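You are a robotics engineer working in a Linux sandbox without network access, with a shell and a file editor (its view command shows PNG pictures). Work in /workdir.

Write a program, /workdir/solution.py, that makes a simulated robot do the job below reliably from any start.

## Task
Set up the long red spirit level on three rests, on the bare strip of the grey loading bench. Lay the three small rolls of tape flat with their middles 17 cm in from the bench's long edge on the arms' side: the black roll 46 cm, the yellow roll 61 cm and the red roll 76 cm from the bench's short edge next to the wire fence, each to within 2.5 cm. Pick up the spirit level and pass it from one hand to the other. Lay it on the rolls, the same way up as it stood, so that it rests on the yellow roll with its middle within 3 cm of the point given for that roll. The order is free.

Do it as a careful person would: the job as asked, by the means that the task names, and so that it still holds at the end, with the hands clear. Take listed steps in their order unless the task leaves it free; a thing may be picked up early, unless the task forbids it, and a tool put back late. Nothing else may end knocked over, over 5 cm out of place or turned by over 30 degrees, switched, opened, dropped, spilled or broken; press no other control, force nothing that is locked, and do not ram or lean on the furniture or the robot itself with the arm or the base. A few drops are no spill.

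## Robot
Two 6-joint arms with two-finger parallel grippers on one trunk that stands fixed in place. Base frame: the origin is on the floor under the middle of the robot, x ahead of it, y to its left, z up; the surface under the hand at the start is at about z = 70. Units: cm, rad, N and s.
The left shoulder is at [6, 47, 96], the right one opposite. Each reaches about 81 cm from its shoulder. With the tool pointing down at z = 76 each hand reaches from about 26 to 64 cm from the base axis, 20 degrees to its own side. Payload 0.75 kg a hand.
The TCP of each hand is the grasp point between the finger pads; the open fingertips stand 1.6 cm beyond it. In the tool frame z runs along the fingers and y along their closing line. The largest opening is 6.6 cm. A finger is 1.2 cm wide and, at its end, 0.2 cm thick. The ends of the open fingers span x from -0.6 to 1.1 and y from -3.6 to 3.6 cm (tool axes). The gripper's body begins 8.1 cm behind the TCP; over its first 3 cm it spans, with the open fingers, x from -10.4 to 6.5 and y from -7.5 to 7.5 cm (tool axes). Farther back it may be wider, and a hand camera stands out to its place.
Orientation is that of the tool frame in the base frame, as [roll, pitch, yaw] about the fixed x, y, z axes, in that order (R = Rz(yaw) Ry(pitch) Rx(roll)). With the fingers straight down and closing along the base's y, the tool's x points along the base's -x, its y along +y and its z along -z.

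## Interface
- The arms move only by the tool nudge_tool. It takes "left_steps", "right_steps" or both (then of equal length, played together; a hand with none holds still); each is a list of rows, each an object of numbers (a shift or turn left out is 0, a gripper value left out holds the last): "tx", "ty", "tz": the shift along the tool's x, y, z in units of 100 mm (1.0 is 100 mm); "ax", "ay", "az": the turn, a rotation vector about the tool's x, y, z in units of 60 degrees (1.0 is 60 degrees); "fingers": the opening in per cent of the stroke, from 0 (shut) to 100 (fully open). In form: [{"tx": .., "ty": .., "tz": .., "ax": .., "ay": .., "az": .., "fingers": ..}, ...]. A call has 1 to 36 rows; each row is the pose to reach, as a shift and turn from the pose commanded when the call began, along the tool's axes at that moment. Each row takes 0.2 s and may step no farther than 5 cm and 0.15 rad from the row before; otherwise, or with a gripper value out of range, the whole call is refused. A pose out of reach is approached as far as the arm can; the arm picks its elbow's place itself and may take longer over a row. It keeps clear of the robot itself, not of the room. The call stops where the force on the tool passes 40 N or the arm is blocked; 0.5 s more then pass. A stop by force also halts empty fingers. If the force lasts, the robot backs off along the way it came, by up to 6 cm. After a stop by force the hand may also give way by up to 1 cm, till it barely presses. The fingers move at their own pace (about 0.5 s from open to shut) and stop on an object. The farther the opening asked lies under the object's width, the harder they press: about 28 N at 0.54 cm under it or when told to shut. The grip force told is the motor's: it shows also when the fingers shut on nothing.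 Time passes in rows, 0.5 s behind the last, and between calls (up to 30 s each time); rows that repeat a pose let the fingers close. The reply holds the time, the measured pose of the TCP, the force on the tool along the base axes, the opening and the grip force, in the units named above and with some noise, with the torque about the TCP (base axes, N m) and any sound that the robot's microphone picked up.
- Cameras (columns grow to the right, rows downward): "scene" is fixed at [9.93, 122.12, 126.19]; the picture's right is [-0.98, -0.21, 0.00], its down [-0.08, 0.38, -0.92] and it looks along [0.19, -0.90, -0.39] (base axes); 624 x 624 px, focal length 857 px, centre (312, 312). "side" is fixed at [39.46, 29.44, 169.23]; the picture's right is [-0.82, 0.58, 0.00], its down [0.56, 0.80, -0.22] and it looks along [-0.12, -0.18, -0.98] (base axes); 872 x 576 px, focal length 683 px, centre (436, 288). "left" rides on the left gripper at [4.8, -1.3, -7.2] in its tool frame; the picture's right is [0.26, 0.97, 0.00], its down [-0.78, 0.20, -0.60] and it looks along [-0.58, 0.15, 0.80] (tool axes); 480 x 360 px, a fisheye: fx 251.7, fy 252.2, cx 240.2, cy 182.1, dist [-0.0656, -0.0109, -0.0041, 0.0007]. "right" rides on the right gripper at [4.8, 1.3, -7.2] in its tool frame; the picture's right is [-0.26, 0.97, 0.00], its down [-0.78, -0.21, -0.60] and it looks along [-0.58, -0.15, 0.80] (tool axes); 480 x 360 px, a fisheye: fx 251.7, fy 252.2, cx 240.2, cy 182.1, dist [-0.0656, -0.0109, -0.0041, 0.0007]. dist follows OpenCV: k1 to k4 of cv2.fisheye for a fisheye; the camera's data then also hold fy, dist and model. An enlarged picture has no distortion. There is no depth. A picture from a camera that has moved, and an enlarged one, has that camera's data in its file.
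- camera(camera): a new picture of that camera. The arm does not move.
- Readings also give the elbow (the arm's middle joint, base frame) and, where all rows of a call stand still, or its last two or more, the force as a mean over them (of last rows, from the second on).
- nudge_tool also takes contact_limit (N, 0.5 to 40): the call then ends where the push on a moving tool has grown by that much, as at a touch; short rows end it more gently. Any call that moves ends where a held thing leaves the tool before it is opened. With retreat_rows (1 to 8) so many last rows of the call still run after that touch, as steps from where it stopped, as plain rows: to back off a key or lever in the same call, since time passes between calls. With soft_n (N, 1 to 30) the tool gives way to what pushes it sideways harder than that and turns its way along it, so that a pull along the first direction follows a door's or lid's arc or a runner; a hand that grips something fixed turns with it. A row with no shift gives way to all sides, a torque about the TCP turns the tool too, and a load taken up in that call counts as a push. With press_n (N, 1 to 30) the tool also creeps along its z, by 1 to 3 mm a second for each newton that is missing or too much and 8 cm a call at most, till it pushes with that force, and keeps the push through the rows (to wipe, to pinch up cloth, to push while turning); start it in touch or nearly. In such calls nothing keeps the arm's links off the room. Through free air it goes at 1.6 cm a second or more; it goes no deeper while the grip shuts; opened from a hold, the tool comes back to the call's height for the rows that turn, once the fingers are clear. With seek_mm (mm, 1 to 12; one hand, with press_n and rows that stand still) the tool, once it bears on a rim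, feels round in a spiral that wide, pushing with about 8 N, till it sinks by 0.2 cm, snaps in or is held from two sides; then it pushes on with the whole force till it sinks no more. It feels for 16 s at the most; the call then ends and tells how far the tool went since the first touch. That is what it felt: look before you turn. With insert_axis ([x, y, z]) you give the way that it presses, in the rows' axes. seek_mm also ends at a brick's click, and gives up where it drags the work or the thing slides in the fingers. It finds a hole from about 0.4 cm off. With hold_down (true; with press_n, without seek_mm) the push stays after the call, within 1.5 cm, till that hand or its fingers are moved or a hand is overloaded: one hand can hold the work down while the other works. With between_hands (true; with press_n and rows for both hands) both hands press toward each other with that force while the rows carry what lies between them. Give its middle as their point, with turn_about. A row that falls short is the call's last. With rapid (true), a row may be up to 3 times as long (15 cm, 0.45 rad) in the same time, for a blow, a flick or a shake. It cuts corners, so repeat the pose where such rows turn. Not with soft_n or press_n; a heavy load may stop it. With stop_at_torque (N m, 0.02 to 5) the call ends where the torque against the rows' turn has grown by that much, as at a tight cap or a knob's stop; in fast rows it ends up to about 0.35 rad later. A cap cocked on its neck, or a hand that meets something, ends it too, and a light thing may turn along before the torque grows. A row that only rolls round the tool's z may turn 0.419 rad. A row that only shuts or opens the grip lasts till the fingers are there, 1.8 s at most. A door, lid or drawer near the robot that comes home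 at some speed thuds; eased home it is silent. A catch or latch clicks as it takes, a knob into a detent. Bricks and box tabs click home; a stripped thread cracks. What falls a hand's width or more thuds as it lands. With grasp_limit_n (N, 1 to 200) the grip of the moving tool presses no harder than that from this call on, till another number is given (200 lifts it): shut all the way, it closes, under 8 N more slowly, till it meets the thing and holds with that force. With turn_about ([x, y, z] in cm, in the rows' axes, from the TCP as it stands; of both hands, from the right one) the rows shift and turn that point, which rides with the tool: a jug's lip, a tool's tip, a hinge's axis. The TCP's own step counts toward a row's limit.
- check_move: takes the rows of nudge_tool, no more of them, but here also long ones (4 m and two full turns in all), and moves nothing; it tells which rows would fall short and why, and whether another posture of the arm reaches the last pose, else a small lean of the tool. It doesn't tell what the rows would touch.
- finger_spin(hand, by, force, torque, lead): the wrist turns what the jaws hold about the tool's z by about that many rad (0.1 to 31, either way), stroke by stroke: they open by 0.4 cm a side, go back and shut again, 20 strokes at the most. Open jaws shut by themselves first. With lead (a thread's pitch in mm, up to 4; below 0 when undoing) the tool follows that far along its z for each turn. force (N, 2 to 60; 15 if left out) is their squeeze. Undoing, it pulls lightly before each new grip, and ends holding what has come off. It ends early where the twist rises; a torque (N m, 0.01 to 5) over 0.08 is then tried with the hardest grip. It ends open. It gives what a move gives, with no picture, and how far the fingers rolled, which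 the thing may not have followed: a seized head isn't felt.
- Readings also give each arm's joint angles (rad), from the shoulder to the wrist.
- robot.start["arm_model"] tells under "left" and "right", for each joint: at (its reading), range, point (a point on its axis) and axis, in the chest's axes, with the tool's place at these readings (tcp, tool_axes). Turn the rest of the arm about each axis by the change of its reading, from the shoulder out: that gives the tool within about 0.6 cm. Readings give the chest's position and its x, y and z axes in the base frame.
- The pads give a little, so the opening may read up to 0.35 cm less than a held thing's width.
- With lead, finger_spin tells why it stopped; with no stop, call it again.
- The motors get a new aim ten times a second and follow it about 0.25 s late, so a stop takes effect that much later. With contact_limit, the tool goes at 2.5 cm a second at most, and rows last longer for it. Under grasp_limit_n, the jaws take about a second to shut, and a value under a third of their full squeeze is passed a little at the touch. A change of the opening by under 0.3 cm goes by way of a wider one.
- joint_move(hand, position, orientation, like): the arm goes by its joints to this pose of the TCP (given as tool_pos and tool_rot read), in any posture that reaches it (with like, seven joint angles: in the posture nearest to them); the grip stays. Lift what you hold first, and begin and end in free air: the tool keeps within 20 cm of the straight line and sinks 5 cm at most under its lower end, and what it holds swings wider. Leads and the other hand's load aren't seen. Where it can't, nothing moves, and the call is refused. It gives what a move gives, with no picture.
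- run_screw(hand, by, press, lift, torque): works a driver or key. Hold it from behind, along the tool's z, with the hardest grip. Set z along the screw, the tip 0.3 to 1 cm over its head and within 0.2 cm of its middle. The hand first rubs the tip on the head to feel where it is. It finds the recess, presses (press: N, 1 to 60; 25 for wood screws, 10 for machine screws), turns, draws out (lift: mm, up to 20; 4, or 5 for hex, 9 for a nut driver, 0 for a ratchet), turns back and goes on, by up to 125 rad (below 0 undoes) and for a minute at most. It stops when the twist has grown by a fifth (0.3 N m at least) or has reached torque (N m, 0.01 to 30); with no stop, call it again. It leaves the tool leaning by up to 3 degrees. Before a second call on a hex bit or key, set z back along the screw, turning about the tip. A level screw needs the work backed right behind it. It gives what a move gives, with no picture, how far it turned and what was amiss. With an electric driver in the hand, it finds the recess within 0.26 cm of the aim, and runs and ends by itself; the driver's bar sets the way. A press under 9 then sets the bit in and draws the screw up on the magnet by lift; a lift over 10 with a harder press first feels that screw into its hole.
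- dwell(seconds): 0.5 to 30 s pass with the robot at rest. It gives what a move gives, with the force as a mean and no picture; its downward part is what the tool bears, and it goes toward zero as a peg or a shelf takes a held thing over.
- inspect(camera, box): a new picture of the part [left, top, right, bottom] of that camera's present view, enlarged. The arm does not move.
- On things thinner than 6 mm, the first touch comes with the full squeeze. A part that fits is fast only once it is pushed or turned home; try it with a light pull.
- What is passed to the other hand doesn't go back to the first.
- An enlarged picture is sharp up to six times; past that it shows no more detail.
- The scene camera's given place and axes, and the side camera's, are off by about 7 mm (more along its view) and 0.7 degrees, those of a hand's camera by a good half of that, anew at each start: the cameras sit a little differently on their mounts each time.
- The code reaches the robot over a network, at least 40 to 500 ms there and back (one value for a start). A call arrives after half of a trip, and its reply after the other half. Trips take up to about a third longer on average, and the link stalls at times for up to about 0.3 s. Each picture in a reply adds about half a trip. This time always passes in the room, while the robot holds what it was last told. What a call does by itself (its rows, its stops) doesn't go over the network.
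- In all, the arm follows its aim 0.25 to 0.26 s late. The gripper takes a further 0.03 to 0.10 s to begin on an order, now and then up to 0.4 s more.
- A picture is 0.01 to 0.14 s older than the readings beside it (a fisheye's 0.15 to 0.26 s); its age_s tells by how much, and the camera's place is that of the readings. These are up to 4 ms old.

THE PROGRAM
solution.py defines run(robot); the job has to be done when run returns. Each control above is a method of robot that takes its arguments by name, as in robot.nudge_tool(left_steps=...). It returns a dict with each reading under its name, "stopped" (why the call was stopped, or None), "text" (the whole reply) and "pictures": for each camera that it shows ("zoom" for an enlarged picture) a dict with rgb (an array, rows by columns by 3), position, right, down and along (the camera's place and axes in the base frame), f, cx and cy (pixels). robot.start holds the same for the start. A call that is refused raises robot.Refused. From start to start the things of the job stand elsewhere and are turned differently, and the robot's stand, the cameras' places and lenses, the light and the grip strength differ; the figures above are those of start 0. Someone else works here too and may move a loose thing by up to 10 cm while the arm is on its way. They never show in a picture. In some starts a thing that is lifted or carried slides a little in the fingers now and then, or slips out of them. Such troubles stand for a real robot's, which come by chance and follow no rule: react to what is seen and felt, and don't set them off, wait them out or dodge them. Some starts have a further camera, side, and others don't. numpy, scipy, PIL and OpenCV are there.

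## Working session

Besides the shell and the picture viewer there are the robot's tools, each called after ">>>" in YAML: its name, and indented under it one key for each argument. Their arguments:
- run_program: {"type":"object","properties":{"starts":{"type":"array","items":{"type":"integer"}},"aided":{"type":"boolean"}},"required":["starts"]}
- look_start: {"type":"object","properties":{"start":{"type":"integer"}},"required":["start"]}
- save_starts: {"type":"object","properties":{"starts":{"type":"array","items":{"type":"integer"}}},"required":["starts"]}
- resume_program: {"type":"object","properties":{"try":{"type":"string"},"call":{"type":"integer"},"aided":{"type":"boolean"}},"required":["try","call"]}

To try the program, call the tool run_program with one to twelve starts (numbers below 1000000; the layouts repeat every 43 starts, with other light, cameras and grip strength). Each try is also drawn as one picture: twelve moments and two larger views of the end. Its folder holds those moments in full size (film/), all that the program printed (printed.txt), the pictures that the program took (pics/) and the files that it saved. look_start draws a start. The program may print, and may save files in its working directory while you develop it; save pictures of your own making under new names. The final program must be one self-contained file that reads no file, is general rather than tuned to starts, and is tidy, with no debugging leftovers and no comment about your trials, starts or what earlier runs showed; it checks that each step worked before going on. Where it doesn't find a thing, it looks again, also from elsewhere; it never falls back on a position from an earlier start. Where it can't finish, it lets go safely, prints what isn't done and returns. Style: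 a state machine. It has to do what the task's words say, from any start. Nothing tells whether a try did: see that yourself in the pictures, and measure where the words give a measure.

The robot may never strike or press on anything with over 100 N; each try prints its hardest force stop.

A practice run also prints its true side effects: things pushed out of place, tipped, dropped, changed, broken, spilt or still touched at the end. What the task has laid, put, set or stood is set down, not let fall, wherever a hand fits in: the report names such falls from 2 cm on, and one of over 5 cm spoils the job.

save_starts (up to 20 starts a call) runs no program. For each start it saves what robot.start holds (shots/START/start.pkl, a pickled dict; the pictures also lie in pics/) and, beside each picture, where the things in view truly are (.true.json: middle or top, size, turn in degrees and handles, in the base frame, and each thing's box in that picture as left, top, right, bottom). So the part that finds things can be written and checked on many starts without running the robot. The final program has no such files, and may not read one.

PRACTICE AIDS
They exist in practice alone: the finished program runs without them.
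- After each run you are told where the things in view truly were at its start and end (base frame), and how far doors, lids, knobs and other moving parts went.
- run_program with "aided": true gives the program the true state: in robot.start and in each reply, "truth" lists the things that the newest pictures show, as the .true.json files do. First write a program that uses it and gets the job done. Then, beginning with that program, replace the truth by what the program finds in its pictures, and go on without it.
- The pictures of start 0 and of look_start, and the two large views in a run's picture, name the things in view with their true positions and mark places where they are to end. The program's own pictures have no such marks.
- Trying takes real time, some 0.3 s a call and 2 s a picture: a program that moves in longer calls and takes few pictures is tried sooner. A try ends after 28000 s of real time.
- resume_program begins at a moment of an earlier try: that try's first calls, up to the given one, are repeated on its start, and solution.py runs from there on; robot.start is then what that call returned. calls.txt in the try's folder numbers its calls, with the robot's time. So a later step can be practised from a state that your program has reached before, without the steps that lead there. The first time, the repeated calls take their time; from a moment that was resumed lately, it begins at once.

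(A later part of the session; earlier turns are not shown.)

```bash
cd /workdir && cat src/p5_plan.py
```

```text
# ---------------------------------------------------------------- planning

HOVER = 8.0  # how far back from a grip the hand stops to look
PINCH_OPENING, CLASP_OPENING = 3.6, 5.2
PASS_HEIGHT = BENCH_TOP + 4.5 + LEVEL_HALF[2]  # of the level's middle
PASS_INSETS = (GOAL_INSET, GOAL_INSET - 1.5, 9.0, 6.0, 3.0)  # over the rolls, or else well clear of them
# Grips on the level, best first: distance from its middle, lean, height of the fingertips over its axis.
# Farther from the middle, its weight would turn it in the fingers.
CLASPS = ((2.7, 0.48, -0.45), (3.4, 0.48, -0.45), (2.7, 0.35, -0.45), (3.4, 0.57, 0.5), (4.1, 0.48, -0.45), (4.1, 0.57, 0.5))
TURNING_CLASPS = ((2.9, 0.0, -0.45), (2.9, 0.15, -0.45))
PINCH_LEANS = (-0.2, 0.0, 0.1, 0.25, 0.35, 0.45, 0.55)
ROOMY, TIGHT = 1.6, 0.4  # distances from other things: all that is wanted, and the least that will do
HAND_POINTS = np.vstack([box_points(low, high, 2.5) for low, high in HAND_BOXES])
FINGER_POINTS = np.vstack([*np.linspace(FINGER_HULL[:4], FINGER_HULL[4:8], 6), *np.linspace(FINGER_HULL[4:8], FINGER_HULL[8:], 4)])
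LEVEL_POINTS = box_points(-LEVEL_HALF, LEVEL_HALF, 2.0)

# A thing's way in one hand, from one pose to another. The grip is the tool's pose in the thing's frame.
Move = namedtuple("Move", "thing arm grip start goal")


def best_of(options):
    """The best of some pairs of a merit and a choice; its choice is None if none of them will do."""
    return max((option for option in options if option[0] > -math.inf), key=lambda option: option[0], default=(-math.inf, None))


def hand_points(opening):
    return np.vstack([HAND_POINTS, finger_points(FINGER_POINTS, opening, -1), finger_points(FINGER_POINTS, opening, 1)])


def outside(*excesses):
    """The least distance of some points from a body, given how far they lie beyond each of its faces."""
    excess = np.array(excesses)
    return float(np.min(np.linalg.norm(np.maximum(excess, 0.0), axis=0) + np.minimum(excess.max(axis=0), 0.0)))


def pinch(side, lean):
    """A grip on a roll's wall, with one finger in the hole."""
    axes = tool_axes(0.0, lean)
    return Pose(1.6 * UP - axes @ [0.25, side * 2.3, TIP - 1.0 / math.cos(lean)], axes)


def clasps(arm, level, half):
    """Grips from above on the level at a pose, beside its vial on one half. The hand leans to its own side.

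    A level that isn't upright has to be turned about its length. The hand may then also face the other way
    and lean less, which lets its wrist swing toward the robot.
    """
    tip = tip_of(level) if rests(level) else 0.0
    styles = [(*style, 1.0) for style in CLASPS] + ([] if upright(level) else [(*style, -1.0) for style in TURNING_CLASPS])
    grips = []
    for offset, lean, height, facing in styles:
        axes = tool_axes(math.pi / 2 * (1.0 - facing * arm.side), -facing * lean)
        fingertips = np.array([half * (offset + 0.5), 0.0, -0.45] if tip else [half * offset, 0.0, height])
        grips.append(compose(tipped(flat_pose(0.0, 0.0, 0.0), -tip), Pose(fingertips - axes @ [0.3, 0.0, TIP], axes)))
    return grips


def rests(pose):
    """Whether a thing's pose is one on the bench or the rolls, not in the air."""
    return pose.pos[2] < PASS_HEIGHT - 2.1


def upright(pose):
    return pose.axes[2, 2] > 0.98


def opening_for(thing, pose):
    """How far the fingers open to go round a thing."""
    return PINCH_OPENING if thing != LEVEL else FULL_OPENING if tip_of(pose) else CLASP_OPENING


def glide(first, last):
    """Poses up to the last one, on which the wrist goes straight and the hand never turns through its back."""
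    ends = first, last
    headings = [math.atan2(-pose.axes[0, 1], pose.axes[1, 1]) for pose in ends]
    wrists = [Pose(place(pose, WRIST * UP), turn(-heading * UP) @ pose.axes) for pose, heading in zip(ends, headings)]
    count = math.ceil(max(effort(first, last), 30.0 * abs(headings[1] - headings[0]), 0.1) / 3.5)
    poses = []
    for part in np.arange(1, count + 1) / count:
        wrist = blend(*wrists, part)
        axes = turn(np.interp(part, (0, 1), headings) * UP) @ wrist.axes
        height = np.interp(part, (0, 1), (first.pos[2], last.pos[2]))
        poses.append(Pose(np.r_[(wrist.pos - WRIST * axes[:, 2])[:2], height], axes))
    return poses


class Planner:
    """Chooses grips and ways that the arms can reach and that keep clear of everything else."""

    def __init__(self, body, scene):
        self.body, self.scene = body, scene

    def gap(self, points, without=()):
        """The least distance of some points from the furniture and the things, some of these left out."""
        inset, height = within(self.scene.bench, points)[:, 0], points[:, 2]
        gaps = [outside(STRIP_DEPTH - inset, height - TRAY_TOP), outside(CELLS_INSET - inset, height - CELLS_TOP),
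                outside(points[:, 0] - PLATE_FRONT, height - PLATE_TOP)]
        for thing in ROLLS + (LEVEL,):
            pose = None if thing in without else self.scene.pose(thing) or self.scene.last_known.get(thing)
            if pose and thing == LEVEL:
                gaps.append(outside(*(np.abs(within(pose, points)) - LEVEL_HALF).T))
            elif pose:
                gaps.append(outside(np.hypot(*(points - pose.pos).T[:2]) - ROLL_RADIUS, height - BENCH_TOP - ROLL_HEIGHT))
        return min(gaps)

    def merit(self, arm, tool, opening, without):
        """How well a pose suits taking or leaving a thing, with the way to it; minus infinity if not at all.

        Near full stretch the joints' friction reads as a great force, which may stop the arm.
        """
        spare = arm.spare_reach(tool)
        if spare < 0.0:
            return -math.inf
        hand = hand_points(opening)
        gap = self.gap(np.vstack([place(tool, hand), place(backed(tool, HOVER / 2), hand),
                                  place(backed(tool, HOVER), hand_points(FULL_OPENING))]), without)
        cloth = np.hypot(*(CLOTH_GRID[self.scene.cloth] - tool.pos).T[:2]).min(initial=3.5)
        return 2.0 * min(gap, ROOMY) + 0.8 * cloth - 2.3 * math.exp(-spare / 2.0) if gap > TIGHT else -math.inf

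    def pick_merit(self, move):
        return self.merit(move.arm, compose(move.start, move.grip), opening_for(move.thing, move.start), (move.thing,))

    def best_turn(self, arm, grip, spot, without):
        """The best way round a roll for a grip on it: its merit, and the roll's frame turned that way."""
        outward = math.atan2(*(spot - arm.points[1])[1::-1])
        options = []
        for swing in np.arange(-1.6, 1.7, 0.2):
            frame = flat_pose(*spot, outward + swing)
            options.append((self.merit(arm, compose(frame, grip), PINCH_OPENING, without) - 0.3 * swing ** 2, frame))
        for merit, frame in sorted(options, key=lambda option: -option[0])[:4]:
            tool = compose(frame, grip)
            if merit > -math.inf and arm.posture(tool) is not None and arm.posture(backed(tool, HOVER)) is not None:
                return merit, frame
        return -math.inf, None

    def roll_move(self, colour, goal, without=()):
        """The best move that takes a roll to a pose, and its merit; the move is None if there is none."""
        best, without = (-math.inf, None), (colour, *without)
        if self.gap(place(goal, ROLL_POINTS), without) < 2 * TIGHT:
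            return best
        for arm, side, lean in itertools.product(self.body.arms, (-1, 1), PINCH_LEANS):
            grip = pinch(side, lean)
            taking, start = self.best_turn(arm, grip, self.scene.pose(colour).pos, without)
            leaving, end = self.best_turn(arm, grip, goal.pos, without) if start else (-math.inf, None)
            merit = taking + leaving - 6.0 * (lean - 0.05) ** 2
            if merit > best[0]:
                best = merit, Move(colour, arm, grip, start, end)
        return best

    def in_the_way(self, colour, pose):
        """Whether a roll at a pose would hinder the laying of another."""
        return any(apart(pose.pos, self.scene.goal(other).pos) < 3 * ROLL_RADIUS for other in ROLLS if other != colour)

    def staging_move(self, colours):
        """A move that brings a roll off another's place, or nearer to its own for the other hand; or None."""
        shifts = sorted(itertools.product((-9.0, -6.0, -3.0, 0.0), np.arange(-24.0, 25.0, 3.0)), key=np.linalg.norm)
        hinders = {colour: self.in_the_way(colour, self.scene.pose(colour)) for colour in colours}
        for colour in sorted(colours, key=lambda colour: (not hinders[colour], colour != "yellow")):
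            goal = self.scene.goal(colour)
            limit = math.inf if hinders[colour] else apart(self.scene.pose(colour).pos, goal.pos) - 2.0
            for shift in shifts:
                spot = compose(goal, flat_pose(*shift, 0.0))
                if 0.0 < np.linalg.norm(shift) < limit and not self.in_the_way(colour, spot):
                    move = self.roll_move(colour, spot)[1]
                    if move:
                        return move
        return None

    def clasp_merit(self, arm, tool):
        merit = self.merit(arm, tool, CLASP_OPENING, (LEVEL,))
        feasible = merit > -math.inf and all(arm.posture(backed(tool, distance)) is not None for distance in (0.0, HOVER))
        return merit if feasible else -math.inf

    def level_moves(self, arm, start, goals, half=None):
        """A hand's moves of the level from a pose to any of some others, with their merits. Earlier ones count more.

        It grips the half of the level on its own side, unless another is given.
        """
        for rank, grip in enumerate(clasps(arm, start, half or arm.side)):
            tool = compose(start, grip)
            taking = self.clasp_merit(arm, tool)
            if rests(start) or not upright(start):
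                taking = 4.0 * taking - 3.0 * max(STRETCHED + 1.0 - arm.spare_reach(tool), 0.0)
            for order, goal in enumerate(goals if taking > -math.inf else ()):
                merit = taking + self.clasp_merit(arm, compose(goal, grip)) - 0.2 * rank - 0.3 * order
                yield merit, Move(LEVEL, arm, grip, start, goal)

    def laying_moves(self, arm, start):
        """A hand's moves of the level onto the rolls, a little to its own side if that spares its reach.

        One that it has to turn upright may also be stood on the bench first, to be gripped anew.
        """
        goals = [compose(self.scene.goal(LEVEL), flat_pose(arm.side * shift, 0.4 * shift, 0.0)) for shift in (0.0, 0.7, 1.4)]
        if not upright(start):
            goals.append(shifted(self.meeting(8.0), (BENCH_TOP + LEVEL_HALF[2] - PASS_HEIGHT) * UP))
        return self.level_moves(arm, start, goals)

    def meeting(self, inset):
        """A pose of the level in the air before the robot's middle."""
        middle = within(self.scene.bench, np.zeros(3))[1]
        return compose(self.scene.bench, flat_pose(inset, middle, PASS_HEIGHT - BENCH_TOP, math.pi / 2))

    def passing_move(self, givers):
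        """The best move that holds the level out for the other hand, if possible just over the rolls; or None.

        One that lies on its side is turned partly upright, so that the other hand can take it by its top.
        """
        tip = tip_of(self.scene.level)
        options = []
        for giver, inset, part in itertools.product(givers, PASS_INSETS, (0.25, 0.38, 0.5, 0.62, 0.75) if tip else (0.0,)):
            giving, move = best_of(self.level_moves(giver, self.scene.level, [tipped(self.meeting(inset), part * tip)]))
            if move:
                laying = best_of(self.laying_moves(self.body.other(giver), move.goal))[0]
                options.append((giving + laying + 0.4 * inset - 2.0 * abs(part - 0.5), move))
        return best_of(options)[1]

    def taking_move(self, taker, level):
        """The move that takes the level from the other hand to the rolls, with room between the hands."""
        holding = KDTree(place(self.body.other(taker).tool, hand_points(CLASP_OPENING)))
        move = best_of((merit, move) for merit, move in self.laying_moves(taker, level)
                       if holding.query(place(compose(level, move.grip), hand_points(CLASP_OPENING)))[0].min() > ROOMY)[1]
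        if move is None:
            raise Trouble(f"the {taker.name} hand can't take the level where it is held out")
        return move

    def clearing_move(self, arms):
        """A move that puts the level out of the rolls' way at the front of the bench, or None."""
        tip = tip_of(self.scene.level)
        spots = [tipped(compose(self.scene.bench, flat_pose(inset, GOAL_ALONG["yellow"] + shift, LEVEL_HALF[1 if tip else 2],
                                                            math.pi / 2)), tip)
                 for inset in (6.0, 4.0) for shift in (0.0, -6.0, 6.0, -12.0, 12.0, -18.0, 18.0)]
        gaps = [min(self.gap(place(spot, LEVEL_POINTS), (LEVEL,)), 4.0) for spot in spots]
        spots = [spots[index] for index in np.argsort(np.negative(gaps), kind="stable")
                 if gaps[index] > ROOMY and effort(spots[index], self.scene.level) > 2.0]
        return best_of((merit + best_of(self.laying_moves(self.body.other(arm), self.meeting(PASS_INSETS[2])))[0], move)
                       for arm, half in itertools.product(arms, (1.0, -1.0))
                       for merit, move in [best_of(self.level_moves(arm, self.scene.level, spots, half))])[1]

    def route(self, arm, goal, points, heights, without=()):
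        """A short way to a pose for points that ride with the tool, which keeps above the lowest height that will do."""
        start, best = arm.tool, (math.inf, None)
        for height, detour in itertools.product(heights, (0.0, -5.0, 5.0, -10.0, 10.0)):
            cost = height + 0.2 * abs(detour)
            if cost >= best[0]:
                continue
            first, last = (shifted(pose, max(height - pose.pos[2], 0.0) * UP) for pose in (start, goal))
            way = [first] + glide(first, last)
            bulge = np.sin(np.linspace(0.0, math.pi, len(way)))
            way = [shifted(pose, detour * part * self.scene.bench.axes[:, 0]) for pose, part in zip(way, bulge)]
            gaps = np.array([self.gap(place(pose, points), without) for pose in way])
            cost += 4.0 * np.sum(np.maximum(ROOMY - gaps, 0.0) ** 2)
            if cost < best[0] and gaps.min() > min(TIGHT, gaps[0] - 0.1) and min(map(arm.spare_reach, way)) > -0.8:
                best = cost, way
        if best[1] is None:
            raise Trouble(f"the {arm.name} hand has no free way")
        return best[1]

    def lookouts(self, spot):
        """Hands and poses for them from which to look for a thing: round a spot first, then all over the bench."""
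        arms = sorted(self.body.arms, key=lambda arm: apart(arm.tool.pos, spot) + apart(arm.points[1], spot))
        near = [(arm, compose(flat_pose(*spot[:2], BENCH_TOP, -arm.side * heading),
                              Pose(np.array([-9.0, 0.0, 16.0]), tool_axes(0.0, 0.1))))
                for heading in (0.7, 1.5, 0.0) for arm in arms]
        wide = [(arm, survey_pose(arm, *values)) for arm in arms for values in SURVEY]
        return [(arm, pose) for arm, pose in near + wide if arm.side * pose.pos[1] > -8.0
                and self.gap(place(pose, hand_points(FULL_OPENING))) > ROOMY and arm.posture(pose) is not None]
```

```bash
cd /workdir && cat src/p6_job.py; cat dev/build.sh; ls dev runs
```

```text
# ---------------------------------------------------------------- the job

# Poses of a hand, mirrored for the other: ahead, out to its side, height, heading toward the middle, lean.
SURVEY = ((34.0, 14.0, 92.0, 0.0, -0.2), (39.0, 14.0, 92.0, 0.6, 0.25), (39.0, 22.0, 92.0, 1.3, -0.4),
          (28.0, 22.0, 85.0, 0.6, 0.25), (28.0, 42.0, 85.0, 0.6, 0.0), (35.0, 40.0, 88.0, -0.5, -0.1))
PARKED = (30.0, 42.0, 92.0, 0.0, 0.0)
ROLL_TOLERANCE, LEVEL_TOLERANCE = 1.3, 2.4
MAX_CHOICES, MAX_TROUBLES = 40, 12

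State = enum.Enum("State", "SURVEY CHOOSE FIND PICK CARRY PASS LAY CHECK RECOVER FINISH END")


def survey_pose(arm, ahead, out, height, heading, lean):
    return Pose(np.array([ahead, arm.side * out, height]), tool_axes(-arm.side * heading, lean))


class Job:
    """The state machine. Each state's method gives the next state; Trouble leads to RECOVER."""

    def __init__(self, robot):
        self.body = Body(robot)
        self.scene = Scene(self.body)
        self.planner = Planner(self.body, self.scene)
        self.move = None  # the move under way
        self.holding = False  # whether its hand has the thing
        self.giver = None  # the hand that first picked up the level
        self.passed = False
        self.checked = False  # whether everything has been seen anew since the last move
        self.surveys = self.choices = self.troubles = 0

    def run(self):
        states = {State.SURVEY: self.survey, State.CHOOSE: self.choose, State.FIND: self.find, State.PICK: self.pick,
                  State.CARRY: self.carry, State.PASS: self.hand_over, State.LAY: self.lay, State.CHECK: self.check,
                  State.RECOVER: self.recover, State.FINISH: self.finish}
        state = State.SURVEY
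        while state is not State.END:
            try:
                state = states[state]()
            except Trouble as trouble:
                print(f"{state.name}: {trouble}")
                self.troubles += 1
                state = State.END if state is State.FINISH or self.troubles > 2 * MAX_TROUBLES else State.RECOVER
        undone = self.undone()
        print("Not done: " + "; ".join(undone) if undone else "Done: the level rests on the three rolls.")

    # ---- states

    def survey(self):
        """Looks over the bench with both hands, and from a little elsewhere if its edges didn't show."""
        self.surveys += 1
        shots = list(self.scene.shots)
        for values in SURVEY:
            goals = {arm: shifted(survey_pose(arm, *values), (self.surveys - 1) * np.array([0.0, 3.0 * arm.side, 3.0]))
                     for arm in self.body.arms}
            self.body.play({arm: arm.commands(glide(arm.tool, goal), 20.0) for arm, goal in goals.items()}, FULL_OPENING)
            shots += [self.scene.shoot(arm) for arm in self.body.arms]
        self.scene.calibrate(shots)
        return State.CHOOSE

    def choose(self):
        """Decides what to do next from where things are."""
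        self.choices += 1
        self.move = None
        if self.choices > MAX_CHOICES or self.troubles > MAX_TROUBLES:
            return State.FINISH
        if not self.bench_known():
            return State.SURVEY if self.surveys < 3 else State.FINISH
        if self.missing():
            return State.FIND
        if not self.undone():
            return State.FINISH if self.checked else State.CHECK
        astray = [colour for colour in ROLLS if not self.in_place(colour)]
        self.move = self.move_for_rolls(astray) if astray else self.move_for_level()
        if self.move is None:
            print("No hand can make the next move.")
        return State.PICK if self.move else State.FINISH

    def find(self):
        """Looks for a thing from one place after another."""
        thing = self.missing()[0]
        for arm, pose in self.planner.lookouts(self.scene.last_known.get(thing, self.scene.goal(thing)).pos):
            self.bring(arm, pose)
            self.scene.look(arm)
            if self.scene.pose(thing):
                return State.CHOOSE
        return State.FINISH

    def pick(self):
        """Goes to the thing, makes sure that it is still there, and grips it."""
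        thing, arm, grip, start, _ = self.move
        merit = self.planner.pick_merit(self.move)
        self.bring(arm, backed(compose(start, grip), HOVER))
        for distance in (3.5, 0.0) if thing == LEVEL else (0.0,):
            seen = self.scene.pose_in(self.scene.look(arm), thing)
            if seen is None:
                self.scene.forget(thing, start)
            else:
                self.move = self.move._replace(start=seen if thing == LEVEL else Pose(seen.pos, start.axes))
            if (seen is None or effort(start, self.move.start) > 1.5 or self.missing()
                    or self.planner.pick_merit(self.move) < merit - 0.8):
                self.body.move(arm, [backed(compose(start, grip), HOVER)], 8.0)
                return State.CHOOSE
            self.approach(arm, backed(compose(self.move.start, grip), distance), opening_for(thing, start))
        self.checked = False
        self.scene.forget(thing, self.move.start)
        self.shut(arm, grip)
        self.holding = True
        if thing == LEVEL:
            self.giver = self.giver or arm
            self.scene.level_rests = list(itertools.product((BENCH_TOP, BENCH_TOP + ROLL_HEIGHT), (False, True)))
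        return State.CARRY

    def carry(self):
        """Takes the thing, low over the bench, to the other hand or to just above its place."""
        thing, arm, grip, start, goal = self.move
        seat = vial_size(self.body.picture(arm.name)) if thing == LEVEL and rests(start) else None
        way = self.lift(goal)
        if seat and vial_size(self.body.picture(arm.name)) < 0.78 * seat:
            raise Trouble(f"the level has slid down in the {arm.name} hand")
        self.body.move(arm, way, 9.0)
        self.confirm_grip(arm, grip)
        if rests(goal):
            return State.LAY
        self.body.settle(arm, compose(goal, grip), 0.5)
        return State.PASS

    def hand_over(self):
        """The other hand takes the level in the air, and the first lets go once it has."""
        giver = self.move.arm
        taker = self.body.other(giver)
        self.scene.forget(LEVEL, self.held_pose())
        self.travel(taker, backed(compose(self.held_pose(), self.planner.taking_move(taker, self.held_pose()).grip), HOVER))
        self.confirm_grip(giver, self.move.grip)
        level = self.scene.follow_level(taker, self.held_pose())
        if level is None or place(level, LEVEL_CORNERS)[:, 2].min() < BENCH_TOP + ROLL_HEIGHT:
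            raise Trouble(f"the {taker.name} hand's camera doesn't show the level held out in the air")
        taking = self.planner.taking_move(taker, level)
        self.approach(taker, compose(level, taking.grip), CLASP_OPENING)
        self.confirm_grip(giver, self.move.grip)
        self.shut(taker, taking.grip)
        self.body.relax(taker)
        opening = opening_for(LEVEL, self.move.start)
        self.move, self.passed = taking, True
        self.let_go(giver, opening)
        self.confirm_grip(taker, taking.grip)
        self.park(giver)
        return State.CARRY

    def lay(self):
        """Sets the thing down, lets go and looks where it is."""
        self.set_down(self.move.goal)
        self.scene.look(self.move.arm)
        return State.CHOOSE

    def check(self):
        """Has everything looked at once more."""
        for thing in ROLLS + (LEVEL,):
            self.scene.forget(thing, self.scene.pose(thing))
        self.checked = True
        return State.CHOOSE

    def recover(self):
        """Sets down what is still held, and frees the hands."""
        if self.move:
            thing, arm, _, start, _ = self.move
            other = self.body.other(arm)
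            if other.tool.pos[2] < BENCH_TOP + 13.0:
                self.let_go(other, FULL_OPENING)
            self.park(other)
            if self.holding and arm.opening > 0.8:
                spot = self.refuge()
                if self.troubles <= MAX_TROUBLES:
                    self.body.move(arm, self.lift(spot), 9.0)
                self.set_down(shifted(self.held_pose(), (spot.pos - self.held_pose().pos) * UP))
            else:
                self.scene.forget(thing, self.held_pose() if self.holding else start)
                self.holding = False
                self.let_go(arm, opening_for(thing, start))
            self.scene.look(arm)
        return State.CHOOSE

    def finish(self):
        for arm in self.body.arms:
            self.park(arm)
        return State.END

    # ---- what is done, and what comes next

    def bench_known(self):
        edges = [index for shot in self.scene.shots for index in shot.edges]
        return 3 <= edges.count(0) < len(edges)

    def missing(self):
        return [thing for thing in (LEVEL,) + ROLLS if self.scene.pose(thing) is None]

    def in_place(self, thing):
        pose, goal = self.scene.pose(thing), self.scene.goal(thing)
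        if pose is None:
            return False
        if thing == LEVEL:
            return (np.linalg.norm(pose.pos - goal.pos) < LEVEL_TOLERANCE and tip_of(pose) == 0.0
                    and len(self.scene.rolls_under(pose)) == len(ROLLS))
        return apart(pose.pos, goal.pos) < ROLL_TOLERANCE + 0.6 * self.passed

    def undone(self):
        names = {**{colour: f"the {colour} roll" for colour in ROLLS}, LEVEL: "the level"}
        faults = [f"{name} {'is not in its place' if self.scene.pose(thing) else 'was not found'}"
                  for thing, name in names.items() if not self.in_place(thing)]
        return faults + ["the level has not been passed"] * (not self.passed)

    def level_hands(self):
        """The hands that may take up the level: it never goes back to the one that gave it away."""
        if self.giver is None:
            return self.body.arms
        return [self.body.other(self.giver) if self.passed else self.giver]

    def move_for_rolls(self, astray):
        """Straight to a roll's place if possible; else the level, or a roll, is moved to make that so."""
        def direct(without=()):
            return best_of(self.planner.roll_move(colour, self.scene.goal(colour), without) for colour in astray)[1]

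        return (direct() or (direct((LEVEL,)) and self.planner.clearing_move(self.level_hands()))
                or self.planner.staging_move(astray))

    def move_for_level(self):
        if not self.passed:
            return self.planner.passing_move(self.level_hands()) or self.planner.clearing_move(self.level_hands())
        if tip_of(self.scene.level):
            return None
        return best_of(self.planner.laying_moves(self.body.other(self.giver), self.scene.level))[1]

    # ---- steps that the states share

    def travel(self, arm, goal):
        heights = min(arm.tool.pos[2], goal.pos[2]) + np.array([0.0, 3.0, 6.0, 10.0, 15.0])
        way = self.planner.route(arm, goal, hand_points(FULL_OPENING), heights)
        self.body.move(arm, way + [goal], 20.0, FULL_OPENING)

    def park(self, arm):
        goal = survey_pose(arm, *PARKED)
        if arm.side * arm.tool.pos[1] < PARKED[1] - 4.0 or arm.tool.pos[2] < PARKED[2] - 6.0:
            self.travel(arm, goal)

    def bring(self, arm, goal):
        """Takes an empty hand to a pose, with the other one out of its way."""
        self.park(self.body.other(arm))
        self.travel(arm, goal)

    def approach(self, arm, goal, opening):
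        """Goes in along the fingers, lining up once more shortly before the end."""
        for distance, tolerance in ((2.5, 0.3), (0.0, 0.2)):
            if within(goal, arm.tool.pos)[2] < -distance - 1.5:
                self.body.move(arm, [backed(goal, distance)], 7.0, opening)
                if self.body.settle(arm, backed(goal, distance), tolerance) > 0.7:
                    raise Trouble(f"something is in the {arm.name} hand's way")

    def shut(self, arm, grip):
        self.body.fingers(arm, self.width_for(grip) + 0.7, 0.0)
        self.confirm_grip(arm, grip)
        arm.loaded = self.move.thing == LEVEL

    def width_for(self, grip):
        return 1.5 if self.move.thing != LEVEL else 2 * LEVEL_HALF[np.abs(grip.axes[:, 1]).argmax()]

    def confirm_grip(self, arm, grip):
        if abs(arm.opening - self.width_for(grip)) > 0.6:
            raise Trouble(f"the {arm.name} hand doesn't hold the thing: its fingers are {arm.opening:.1f} cm apart")

    def held_pose(self):
        return compose(self.move.arm.tool, inverse(self.move.grip))

    def refuge(self):
        """Where to put the held thing after trouble: at the end of its way if it is there, else at the beginning."""
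        _, _, _, start, goal = self.move
        spot = goal if apart(self.held_pose().pos, goal.pos) < 2.5 else start
        if rests(spot):
            return spot
        tip = tip_of(start if rests(start) else goal)
        below = tipped(flat_pose(*spot.pos[:2], BENCH_TOP + LEVEL_HALF[1 if tip else 2], yaw_of(spot)), tip)
        return shifted(below, ROLL_HEIGHT * bool(self.scene.rolls_under(below)) * UP)

    def lift(self, goal):
        """Raises the held thing as its way to a pose asks. Gives the rest of the way, which ends over a pose of rest."""
        thing, arm, grip, _, _ = self.move
        load = within(grip, LEVEL_POINTS if thing == LEVEL else ROLL_POINTS)
        heights = np.array([PASS_HEIGHT, PASS_HEIGHT + 3.0] if thing == LEVEL else BENCH_TOP + np.array([2.3, 3.6, 7.0]))
        tool = compose(goal, grip)
        first, *way = self.planner.route(arm, tool, np.vstack([hand_points(arm.opening), load]),
                                         heights + tool.pos[2] - goal.pos[2], (thing,))
        if first.pos[2] > arm.tool.pos[2] + 0.8:
            if arm.spare_reach(arm.tool) < STRETCHED:
                first = shifted(first, 0.6 * unit((first.pos - arm.points[1]) * [1.0, 1.0, 0.0]))  # spares the elbow
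            self.body.move(arm, [first], 5.0)
            self.confirm_grip(arm, grip)
            self.body.settle(arm, first, 0.6)
        return way

    def set_down(self, goal):
        """Lowers the held thing until something stops it, and lets go."""
        thing, arm, grip, _, _ = self.move
        for depth in (-1.2, *np.arange(0.8 if thing == LEVEL else 0.5, 2.8, 0.6)):
            tool = shifted(compose(goal, grip), -depth * UP)
            self.body.move(arm, [tool], 4.0)
            if arm.tool.pos[2] > tool.pos[2] + (0.35 if depth > 0.0 else 0.8):
                break
            if depth < 0.0:
                self.body.settle(arm, tool, 0.35)
        self.scene.forget(thing, goal)
        self.holding = False
        self.let_go(arm, opening_for(thing, goal))

    def let_go(self, arm, opening):
        """Opens the fingers and draws them back the way they came."""
        self.body.relax(arm)
        arm.loaded = False
        self.body.fingers(arm, min(arm.opening + 0.6, opening), opening)
        self.body.move(arm, [backed(arm.tool, HOVER)], 7.0)
        self.body.fingers(arm, FULL_OPENING)


def run(robot):
    Job(robot).run()
#!/bin/bash
cd /workdir; cat src/p[1-6]_*.py > solution.py; for f in "$@"; do cat dev/$f.py >> solution.py; done
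dev:
an1.py
an2.py
an3.py
an4.py
base.py
build.sh
calls.py
cov.py
cov2.py
e1.py
e2.py
e3.py
e4.py
e5.py
e6.py
fake.py
fing.py
force.py
fuzz.py
fuzz2.py
held.py
kin.py
lag.py
lag2.py
lay.py
layouts.json
ov.py
ov2.py
pics.py
piv.py
pnp.py
rec.py
replay.py
sol_007.py
sol_009.py
sol_010.py
sub.py
surv.py
survall.py
t.py
trace.py
tv.py
vis0.py

runs:
004_start2
005_start2
005_start3
005_start8
006_start20
006_start4
007_start2
007_start3
008_start3
009_start0
009_start25
009_start3
009_start34
010_start21
010_start25
010_start4
010_start40
011_start25
012_start25
013_start12
013_start2
013_start25
013_start7
014_start100
014_start101
014_start102
014_start103
014_start104
014_start105
014_start106
014_start107
014_start108
014_start109
014_start110
014_start111
```

```bash
cd /workdir && cat dev/rec.py dev/trace.py dev/e5.py dev/calls.py dev/pics.py; cat dev/layouts.json | head -c 1500; ls runs/013_start2; cat runs/013_start2/notes.txt | head -50
```

```text
# ---- development wrapper: records every call
import pickle as _pickle, traceback as _tb, time as _time
class _Rec:
    def __init__(s, robot):
        s._r=robot; s.start=robot.start; s.Refused=robot.Refused; s.log=[('start',None,robot.start)]; s.last=robot.start; s.time=0
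    def __getattr__(s,name):
        f=getattr(s._r,name)
        def call(**k):
            r=f(**k); s.log.append((name,k,r)); s.last=r; s.time=r.get('t',s.time)
            if r.get('stopped'): note('STOPPED',r['stopped'])
            for l in r['text'].split('\n'):
                if 'sound' in l or 'short' in l: note('TEXT',l)
            return r
        return call
_notes=[]; _rec=[None]
def note(*a):
    _notes.append('[%d] '%(len(_rec[0].log)-1)+' '.join(np.array2string(x,precision=2,suppress_small=True) if isinstance(x,np.ndarray) else '%.2f'%x if isinstance(x,float) else str(x) for x in a))
def true(name):
    return [t for t in _rec[0].last.get('truth',[]) if t['name']==name]
_run=run
def run(robot):
    r=_rec[0]=_Rec(robot); del _notes[:]
    try: _run(r)
    except Exception: note(_tb.format_exc()); print(_tb.format_exc()[-600:])
    finally:
        open('notes.txt','w').write('\n'.join(_notes)+'\n')
        _pickle.dump([(n,k,{a:b for a,b in x.items() if a!='pictures'}|{'pictures':{c:{**p,'rgb':cv2.imencode('.png',p['rgb'])[1]} for c,p in x['pictures'].items() if n!='start' }}) for n,k,x in r.log],open('log.pkl','wb'))


# ---- development: notes on each state, set against the truth where there is one
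def _truth_text(job):
    t=_rec[0].last.get('truth') or []
    out=[]
    for x in t:
        if x['name']=='insulating tape': out.append('T%s%s'%(x['centre'],' tilt%s'%x['tilt'] if x.get('tilt') else ''))
        if x['name']=='spirit level': out.append('L%s y%s t%s'%(x['centre'],x['yaw'],x['tilt']))
    return ' '.join(out).replace(', ',',')
def _wrap(cls,name,after):
    f=getattr(cls,name)
    def g(self,*a,**k):
        try: r=f(self,*a,**k)
        except Trouble as t:
            note(name,'TROUBLE',t); raise
        after(self,r,*a); return r
    setattr(cls,name,g)
def _H(p): return round(math.degrees(math.atan2(-p.axes[0,1],p.axes[1,1])))
def _state(name):
    def after(job,r):
        m=job.move; extra=''
        if name=='choose' and m:
            t=compose(m.start,m.grip); extra='%s %s lean%.2f h%d>%d from%s to%s merit%.1f'%(m.thing,m.arm.name,math.acos(-t.axes[2,2]),_H(t),_H(compose(m.goal,m.grip)),m.start.pos.round(1),m.goal.pos.round(1),job.planner.pick_merit(m))
        if name in('survey','finish'):
            b=job.scene.bench; extra='bench%s %.2f edges%s '%(b.pos.round(2),math.degrees(yaw_of(b)),[sum(i in s.edges for s in job.scene.shots) for i in(0,1)])+' '.join('%s%s'%(t[0],job.scene.pose(t).pos.round(1) if job.scene.pose(t) else None) for t in ROLLS+(LEVEL,))
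            extra+=' '+' '.join('%s%s'%(a.name,np.degrees(a.errors[:6]).round(1)) for a in job.body.arms)
        if name in('pick','carry','hand_over') and m: extra='w%.2f F%s held%s'%(m.arm.opening,_rec[0].last.get(m.arm.name+'_gripper_force'),job.held_pose().pos.round(1))
        note('t%.0f'%_rec[0].time,name.upper(),'->',r.name,extra,_truth_text(job) if name!='choose' else '')
    _wrap(Job,name,after)
for _n in('survey','choose','find','pick','carry','hand_over','lay','check','recover','finish'): _state(_n)
_wrap(Scene,'look',lambda s,r,arm:note('   look',arm.name,' '.join('%s%s'%(t[0],s.pose_in(r,t).pos.round(1)) for t in ROLLS+(LEVEL,) if s.pose_in(r,t)),'yaw%.1f tip%.1f'%(math.degrees(yaw_of(r.level)),tip_of(r.level)) if r.level else '',list(r.edges),'|',_truth_text(None)))
_wrap(Scene,'follow_level',lambda s,r,arm,g:note('   follow',arm.name,'FAILED') if r is None else note('   follow',arm.name,r.pos,'shift',within(g,r.pos),'turn',np.degrees(turn_of(g.axes.T@r.axes)),'|',_truth_text(None)))
_wrap(Body,'settle',lambda s,r,arm,g,tol:note('   settle',arm.tool.pos-g.pos,'lead',arm.chain(arm.command)[0].pos-arm.chain(arm.joints)[0].pos,'F',_rec[0].last[arm.name+'_wrist_force'],'spare%.1f'%arm.spare_reach(g)))


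def _exp(robot):
    body=Body(robot); arm=body.right
    arm.command=arm.joints+arm.leads(arm.joints,0)[1]*[0,1,0,0,0,0]+[0,0,-0.01,0,0,0]
    def go(label,way,speed,quiet=False):
        s0=arm.spare_reach(arm.tool)
        try: body.play({arm:arm.commands(way,speed)}); res='ok'
        except Trouble as t: res='STOP '+str(t)[:18]
        F=np.array(_rec[0].last['right_wrist_force'])
        if not quiet or res!='ok': print(label,'v',speed,'spare %.1f>%.1f'%(s0,arm.spare_reach(arm.tool)),res,'|F| %.0f'%np.linalg.norm(F),'miss',(arm.tool.pos-way[-1].pos).round(1),'w',arm.opening)
    def radial(p):
        d=place(p,WRIST*UP)-arm.points[1]; return unit(d*[1,1,0])
    arm.loaded=True; base=arm.tool
    go('lift out',[shifted(base,3.5*UP+0.6*radial(base))],2.0)
    go('lift out',[shifted(base,3.5*UP+0.6*radial(base))],2.0)
    low=shifted(base,1.5*UP)
    for k in range(4):
        if arm.spare_reach(arm.tool)<6: go('in',[shifted(low,-5*radial(low))],1.0)
    for spare in(7.0,6.0,5.0,4.0,3.0):
        p=shifted(low,(arm.spare_reach(low)-spare)*radial(low)); q=shifted(p,2.5*UP)
        for v,w in((5.0,9.0),(2.5,3.0)):
            go('set',[q,p],5.0,True); go('lift',[q],v); go('set',[shifted(q,-1*radial(q)),q],2.0,True); go('   retract',[shifted(q,-4*radial(q))],w)
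_run=_exp
import pickle,sys
run=sys.argv[1]; log=pickle.load(open(f'/workdir/runs/{run}/log.pkl','rb'))
for i in range(int(sys.argv[2]),min(len(log),int(sys.argv[3])+1)):
    n,k,r=log[i]
    if 'left_width' not in r: continue
    h=[a for a in('left','right') if a+'_steps' in k]
    print(i,n[:5],[(a[0],len(k[a+'_steps']),r[a+'_tool_pos'],r[a+'_width'],r[a+'_wrist_force'],r[a+'_wrist_torque']) for a in h],r['t'],[(x['centre'],x['yaw'],x['tilt']) for x in r.get('truth',[]) if x['name']=='spirit level'],r['stopped'] or '')
import sys,pickle,cv2,numpy as np
from PIL import Image
run=sys.argv[1]; log=pickle.load(open(f'runs/{run}/log.pkl','rb')); idx=list(map(int,sys.argv[2:])); T=[]
for i in idx:
    while not log[i][2]['pictures']: i-=1
    for c,p in log[i][2]['pictures'].items():
        im=cv2.resize(cv2.imdecode(p['rgb'],1),(560,420)); cv2.putText(im,f'{i} {c}',(4,16),0,0.6,(255,255,0),1); T.append(im)
while len(T)%3: T.append(0*T[0])
Image.fromarray(np.vstack([np.hstack(T[i:i+3]) for i in range(0,len(T),3)])).save('my/pics.png')
[{"s": 0, "xc": 44.5, "yc": 5.0, "rolls": [[49.1, -17.2], [48.7, 3.3], [35.0, 41.7]], "level": [39.6, -2.3, 72.6], "yaw": 90.0, "cloth": [44.8, 51.8, 70.4]}, {"s": 1, "xc": 39.5, "yc": 0.0, "rolls": [[38.1, -12.9], [38.5, -0.2], [37.8, 34.6]], "level": [27.0, -4.3, 72.6], "yaw": 90.0, "cloth": [39.8, 46.8, 70.3]}, {"s": 2, "xc": 49.5, "yc": 0.0, "rolls": [[56.4, -32.3], [48.2, -2.7], [47.8, 20.8]], "level": [36.5, -3.6, 72.6], "yaw": 90.0, "cloth": [49.8, 46.8, 70.3]}, {"s": 3, "xc": 44.5, "yc": 5.0, "rolls": [[40.2, -27.7], [41.0, 2.3], [43.3, 27.5]], "level": [31.2, 18.8, 72.6], "yaw": 90.0, "cloth": [44.7, 51.8, 70.3]}, {"s": 4, "xc": 44.5, "yc": 5.0, "rolls": [[48.0, -12.5], [42.1, 0.3], [51.4, 42.5]], "level": [35.1, -4.6, 72.6], "yaw":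 90.0, "cloth": [44.8, 51.7, 70.5]}, {"s": 5, "xc": 49.5, "yc": 0.0, "rolls": [[47.6, -23.8], [44.3, -3.8], [47.2, 29.3]], "level": [37.5, -10.2, 72.6], "yaw": 90.0, "cloth": null}, {"s": 6, "xc": 49.5, "yc": 5.0, "rolls": [[47.6, -17.6], [51.6, 8.0], [50.7, 36.6]], "level": [36.7, -8.1, 72.6], "yaw": 90.0, "cloth": [49.8, 51.8, 70.3]}, {"s": 7, "xc": 49.5, "yc": 0.0, "rolls": [[57.8, -20.9], [52.5, -11.5], [41.3, 33.8]], "level": [38.1, 2.5, 72.6], "yaw": 90.0, "cloth": [49.8, 46.8, 70.3]}, {"s": 8, "xc": 39.5, "yc": 0.0, "rolls": [[49.2, -19.7], [44.0, -5.2], [50.3, 23.8]], "level": [27.9, -2.4, 72.6], "yaw": 90.0, "cloth": [39.8, 46.8, 70.3]}, {"s": 9, "xc": 44.5, "yc": -5.0, "rolls": [[33.4, -34.4], [49.8, -23.3], [45.3, 17.8]], "levelcalls.txt
film
film.png
log.pkl
notes.txt
pics
printed.txt
solution.py
[30] t31 SURVEY -> CHOOSE bench[ 35.48 -60.67  70.  ] 0.10 edges[10, 2] b[ 56.8 -32.1  70. ] y[48.5 -2.5 70. ] r[48.1 21.  70. ] l[36.8 -3.5 72.6] left[ 0.5  0.  -0.1 -1.9 -0.8 -2.3] right[-1.1 -0.3 -0.1  3.5 -0.6  0.3] T[47.8,20.8,70.9] T[56.4,-32.3,70.9] T[48.2,-2.7,70.9] L[36.5,-3.6,72.6] y90.0 t0
[30] t31 CHOOSE -> PICK red left lean0.10 h-32>-23 from[48.1 21.  70. ] to[52.4 15.4 70. ] merit6.0 
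[33]    look left r[48.1 21.  70. ]  [] | T[47.8,20.8,70.9] T[56.4,-32.3,70.9] T[48.2,-2.7,70.9] L[36.5,-3.6,72.6] y90.0 t0
[34]    settle [ 0.03 -0.16  0.07] lead [ 0.31 -0.14  0.05] F [-12.7, 8.1, 6.3] spare11.8
[35]    settle [ 0.09 -0.08  0.15] lead [ 0.38  0.02 -0.03] F [-11.8, 6.0, 6.3] spare11.5
[36] t59 PICK -> CARRY w1.35 F32.9 held[48.3 20.9 70.1] T[48.0,20.7,71.0] T[56.4,-32.3,70.9] T[48.2,-2.7,70.9] L[36.5,-3.6,72.6] y90.0 t0
[37]    settle [-0.13  0.11 -0.31] lead [ 0.64 -0.26  1.97] F [15.3, -8.0, -11.7] spare11.4
[38] t62 CARRY -> LAY w1.35 F33.7 held[52.3 15.3 72.4] T[52.0,15.1,73.2] T[56.4,-32.3,70.9] T[48.2,-2.7,70.9] L[36.5,-3.6,72.6] y90.0 t0
[39]    settle [ 0.03 -0.07  0.1 ] lead [ 0.38 -0.04  0.09] F [-14.8, 7.8, 5.6] spare5.4
[46]    look left y[48.5 -2.5 70. ] r[52.7 15.  70. ]  [] | T[52.4,14.8,70.9] T[56.4,-32.3,70.9] T[48.2,-2.7,70.9] L[36.5,-3.6,72.6] y90.0 t0
[46] t72 LAY -> CHOOSE  T[52.4,14.8,70.9] T[56.4,-32.3,70.9] T[48.2,-2.7,70.9] L[36.5,-3.6,72.6] y90.0 t0
[46] t72 CHOOSE -> PICK black right lean0.10 h16>46 from[ 56.8 -32.1  70. ] to[ 52.4 -14.7  70. ] merit6.0 
[50]    look right b[ 56.9 -32.1  70. ]  [] | T[52.4,14.8,70.9] T[56.4,-32.3,70.9] T[48.2,-2.7,70.9] L[36.5,-3.6,72.6] y90.0 t0
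[51]    settle [-0.05  0.08 -0.04] lead [ 0.49 -0.06  0.2 ] F [-15.5, -4.9, 5.1] spare8.3
[52]    settle [-0.    0.08 -0.02] lead [ 0.48 -0.12  0.18] F [-15.1, -4.8, 5.8] spare8.0
[53] pick TROUBLE the right hand doesn't hold the thing: its fingers are 0.0 cm apart
[59]    look right b[ 53.9 -39.6  70. ]  [] | T[52.4,14.8,70.9] T[53.4,-39.7,70.9] T[48.2,-2.7,70.9] L[36.5,-3.6,72.6] y90.0 t0
[59] t94 RECOVER -> CHOOSE  T[52.4,14.8,70.9] T[53.4,-39.7,70.9] T[48.2,-2.7,70.9] L[36.5,-3.6,72.6] y90.0 t0
[59] t94 CHOOSE -> PICK black right lean0.10 h9>46 from[ 53.9 -39.6  70. ] to[ 52.5 -14.7  70. ] merit6.0 
[62]    look right b[ 53.9 -39.5  70. ]  [1] | T[52.4,14.8,70.9] T[53.4,-39.7,70.9] T[48.2,-2.7,70.9] L[36.5,-3.6,72.6] y90.0 t0
[63]    settle [ 0.05 -0.01  0.03] lead [ 0.42 -0.07  0.08] F [-12.6, -3.6, 5.2] spare12.9
[64]    settle [ 0.03  0.05 -0.01] lead [0.39 0.16 0.12] F [-12.8, -3.5, 6.4] spare12.5
[65] t104 PICK -> CARRY w1.35 F33.3 held[ 54.  -39.4  70. ] T[52.4,14.8,70.9] T[53.6,-39.6,71.0] T[48.2,-2.7,70.9] L[36.5,-3.6,72.6] y90.0 t0
[66]    settle [-0.06  0.13 -0.22] lead [0.54 0.06 1.79] F [14.7, 3.1, -10.4] spare12.5
[67] t109 CARRY -> LAY w1.34 F33.1 held[ 52.4 -14.5  72.2] T[52.4,14.8,70.9] T[52.0,-14.8,73.2] T[48.2,-2.7,70.9] L[36.5,-3.6,72.6] y90.0 t0
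[68]    settle [-0.   -0.01 -0.09] lead [ 0.08 -0.21 -0.1 ] F [3.1, 3.4, 4.2] spare4.9
[75]    look right b[ 52.8 -14.5  70. ]  [] | T[52.4,14.8,70.9] T[52.4,-14.7,70.9] T[48.2,-2.7,70.9] L[36.5,-3.6,72.6] y90.0 t0
[75] t120 LAY -> CHOOSE  T[52.4,14.8,70.9] T[52.4,-14.7,70.9] T[48.2,-2.7,70.9] L[36.5,-3.6,72.6] y90.0 t0
[75] t120 CHOOSE -> PICK yellow right lean0.55 h46>34 from[48.5 -2.5 70. ] to[52.4  0.3 70. ] merit6.0 
[78]    look right b[ 52.8 -14.5  70. ] y[48.6 -2.5 70. ]  [] | T[52.4,14.8,70.9] T[52.4,-14.7,70.9] T[48.2,-2.7,70.9] L[36.5,-3.6,72.6] y90.0 t0
[79]    settle [-0.02  0.    0.01] lead [0.37 0.07 0.22] F [-12.7, -12.4, 5.7] spare9.3
[80]    settle [-0.11 -0.02 -0.05] lead [0.2  0.35 0.29] F [-11.6, -12.0, 7.2] spare7.7
[81] t129 PICK -> CARRY w1.64 F33.2 held[48.4 -2.4 70. ] T[52.4,14.8,70.9] T[52.4,-14.7,70.9] T[48.1,-2.7,71.0] tilt1 L[36.5,-3.6,72.6] y90.0 t0
[82]    settle [-0.07 -0.02 -0.08] lead [0.56 0.55 2.61] F [12.6, 11.6, -10.9] spare8.0
[83] t133 CARRY -> LAY w1.64 F33.4 held[52.4  0.2 72.1] T[52.4,14.8,70.9] T[52.4,-14.7,70.9] T[52.0,-0.1,73.1] L[36.5,-3.6,72.6] y90.0 t0
[84]    settle [ 0.04 -0.01 -0.16] lead [0.1  0.44 0.55] F [-14.2, -16.6, 6.6] spare3.5
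[91]    look right b[ 52.8 -14.5  70. ] y[52.6  0.4 70. ] r[52.7 15.1 70. ]  [] | T[52.4,14.8,70.9] T[52.4,-14.7,70.9] T[52.3,0.2,70.9] L[36.5,-3.6,72.6] y90.0 t0
[91] t143 LAY -> CHOOSE  T[52.4,14.8,70.9] T[52.4,-14.7,70.9] T[52.3,0.2,70.9] L[36.5,-3.6,72.6] y90.0 t0
[91] t143 CHOOSE -> PICK level right lean0.48 h-90>-90 from[36.8 -3.5 72.6] to[44.4  0.1 77.1] merit6.0 
[94]    look right y[52.5  0.3 70. ] l[36.7 -3.5 72.6] yaw90.1 tip0.0 [] | T[52.4,14.8,70.9] T[52.4,-14.7,70.9] T[52.3,0.2,70.9] L[36.5,-3.6,72.6] y90.0 t0
[95]    settle [0.03 0.01 0.01] lead [0.2  0.38 0.14] F [-8.2, -8.3, 6.1] spare17.9
[96]    settle [0.14 0.01 0.04] lead [0.08 0.39 0.1 ] F [-7.4, -8.7, 5.7] spare17.1
[98]    look right y[52.6  0.3 70. ] l[36.7 -3.3 72.6] yaw90.0 tip0.0 [] | T[52.4,14.8,70.9] T[52.4,-14.7,70.9] T[52.3,0.2,70.9] L[36.5,-3.6,72.6] y90.0 t0
[99]    settle [0.12 0.03 0.06] lead [0.11 0.37 0.08] F [-7.2, -8.2, 7.3] spare15.7
[100] t159 PICK -> CARRY w2.15 F33.4 held[36.9 -3.2 72.7] T[52.4,14.8,70.9] T[52.4,-14.7,70.9] T[52.3,0.2,70.9] L[36.6,-3.6,72.6] y90.0 t0
[101]    settle [0.08 0.08 0.04] lead [0.42 0.68 2.39] F [10.0, 10.7, -15.0] spare15.7
[102]    settle [ 0.11 -0.05 -0.04] lead [0.43 0.31 0.89] F [-16.4, -13.1, 0.5] spare8.0
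[102] t163 CARRY -> PASS w2.15 F33.2 held[44.5  0.  77. ] T[52.4,14.8,70.9] T[52.4,-14.7,70.9] T[52.3,0.2,70.9] L[44.2,-0.4,76.6] y90.0 t4
[105]    follow left [44.63 -0.24 76.61] shift [-0.26 -0.03 -0.44] turn [-0.97  2.94 -0.13] | T[52.4,14.8,70.9] T[52.4,-14.7,70.9] T[52.3,0.2,70.9] L[44.3,-0.4,76.6] y90.0 t4
[107]    settle [ 0.03  0.06 -0.11] lead [ 0.07  0.05 -0.06] F [1.1, -1.1, 4.6] spare9.6
```

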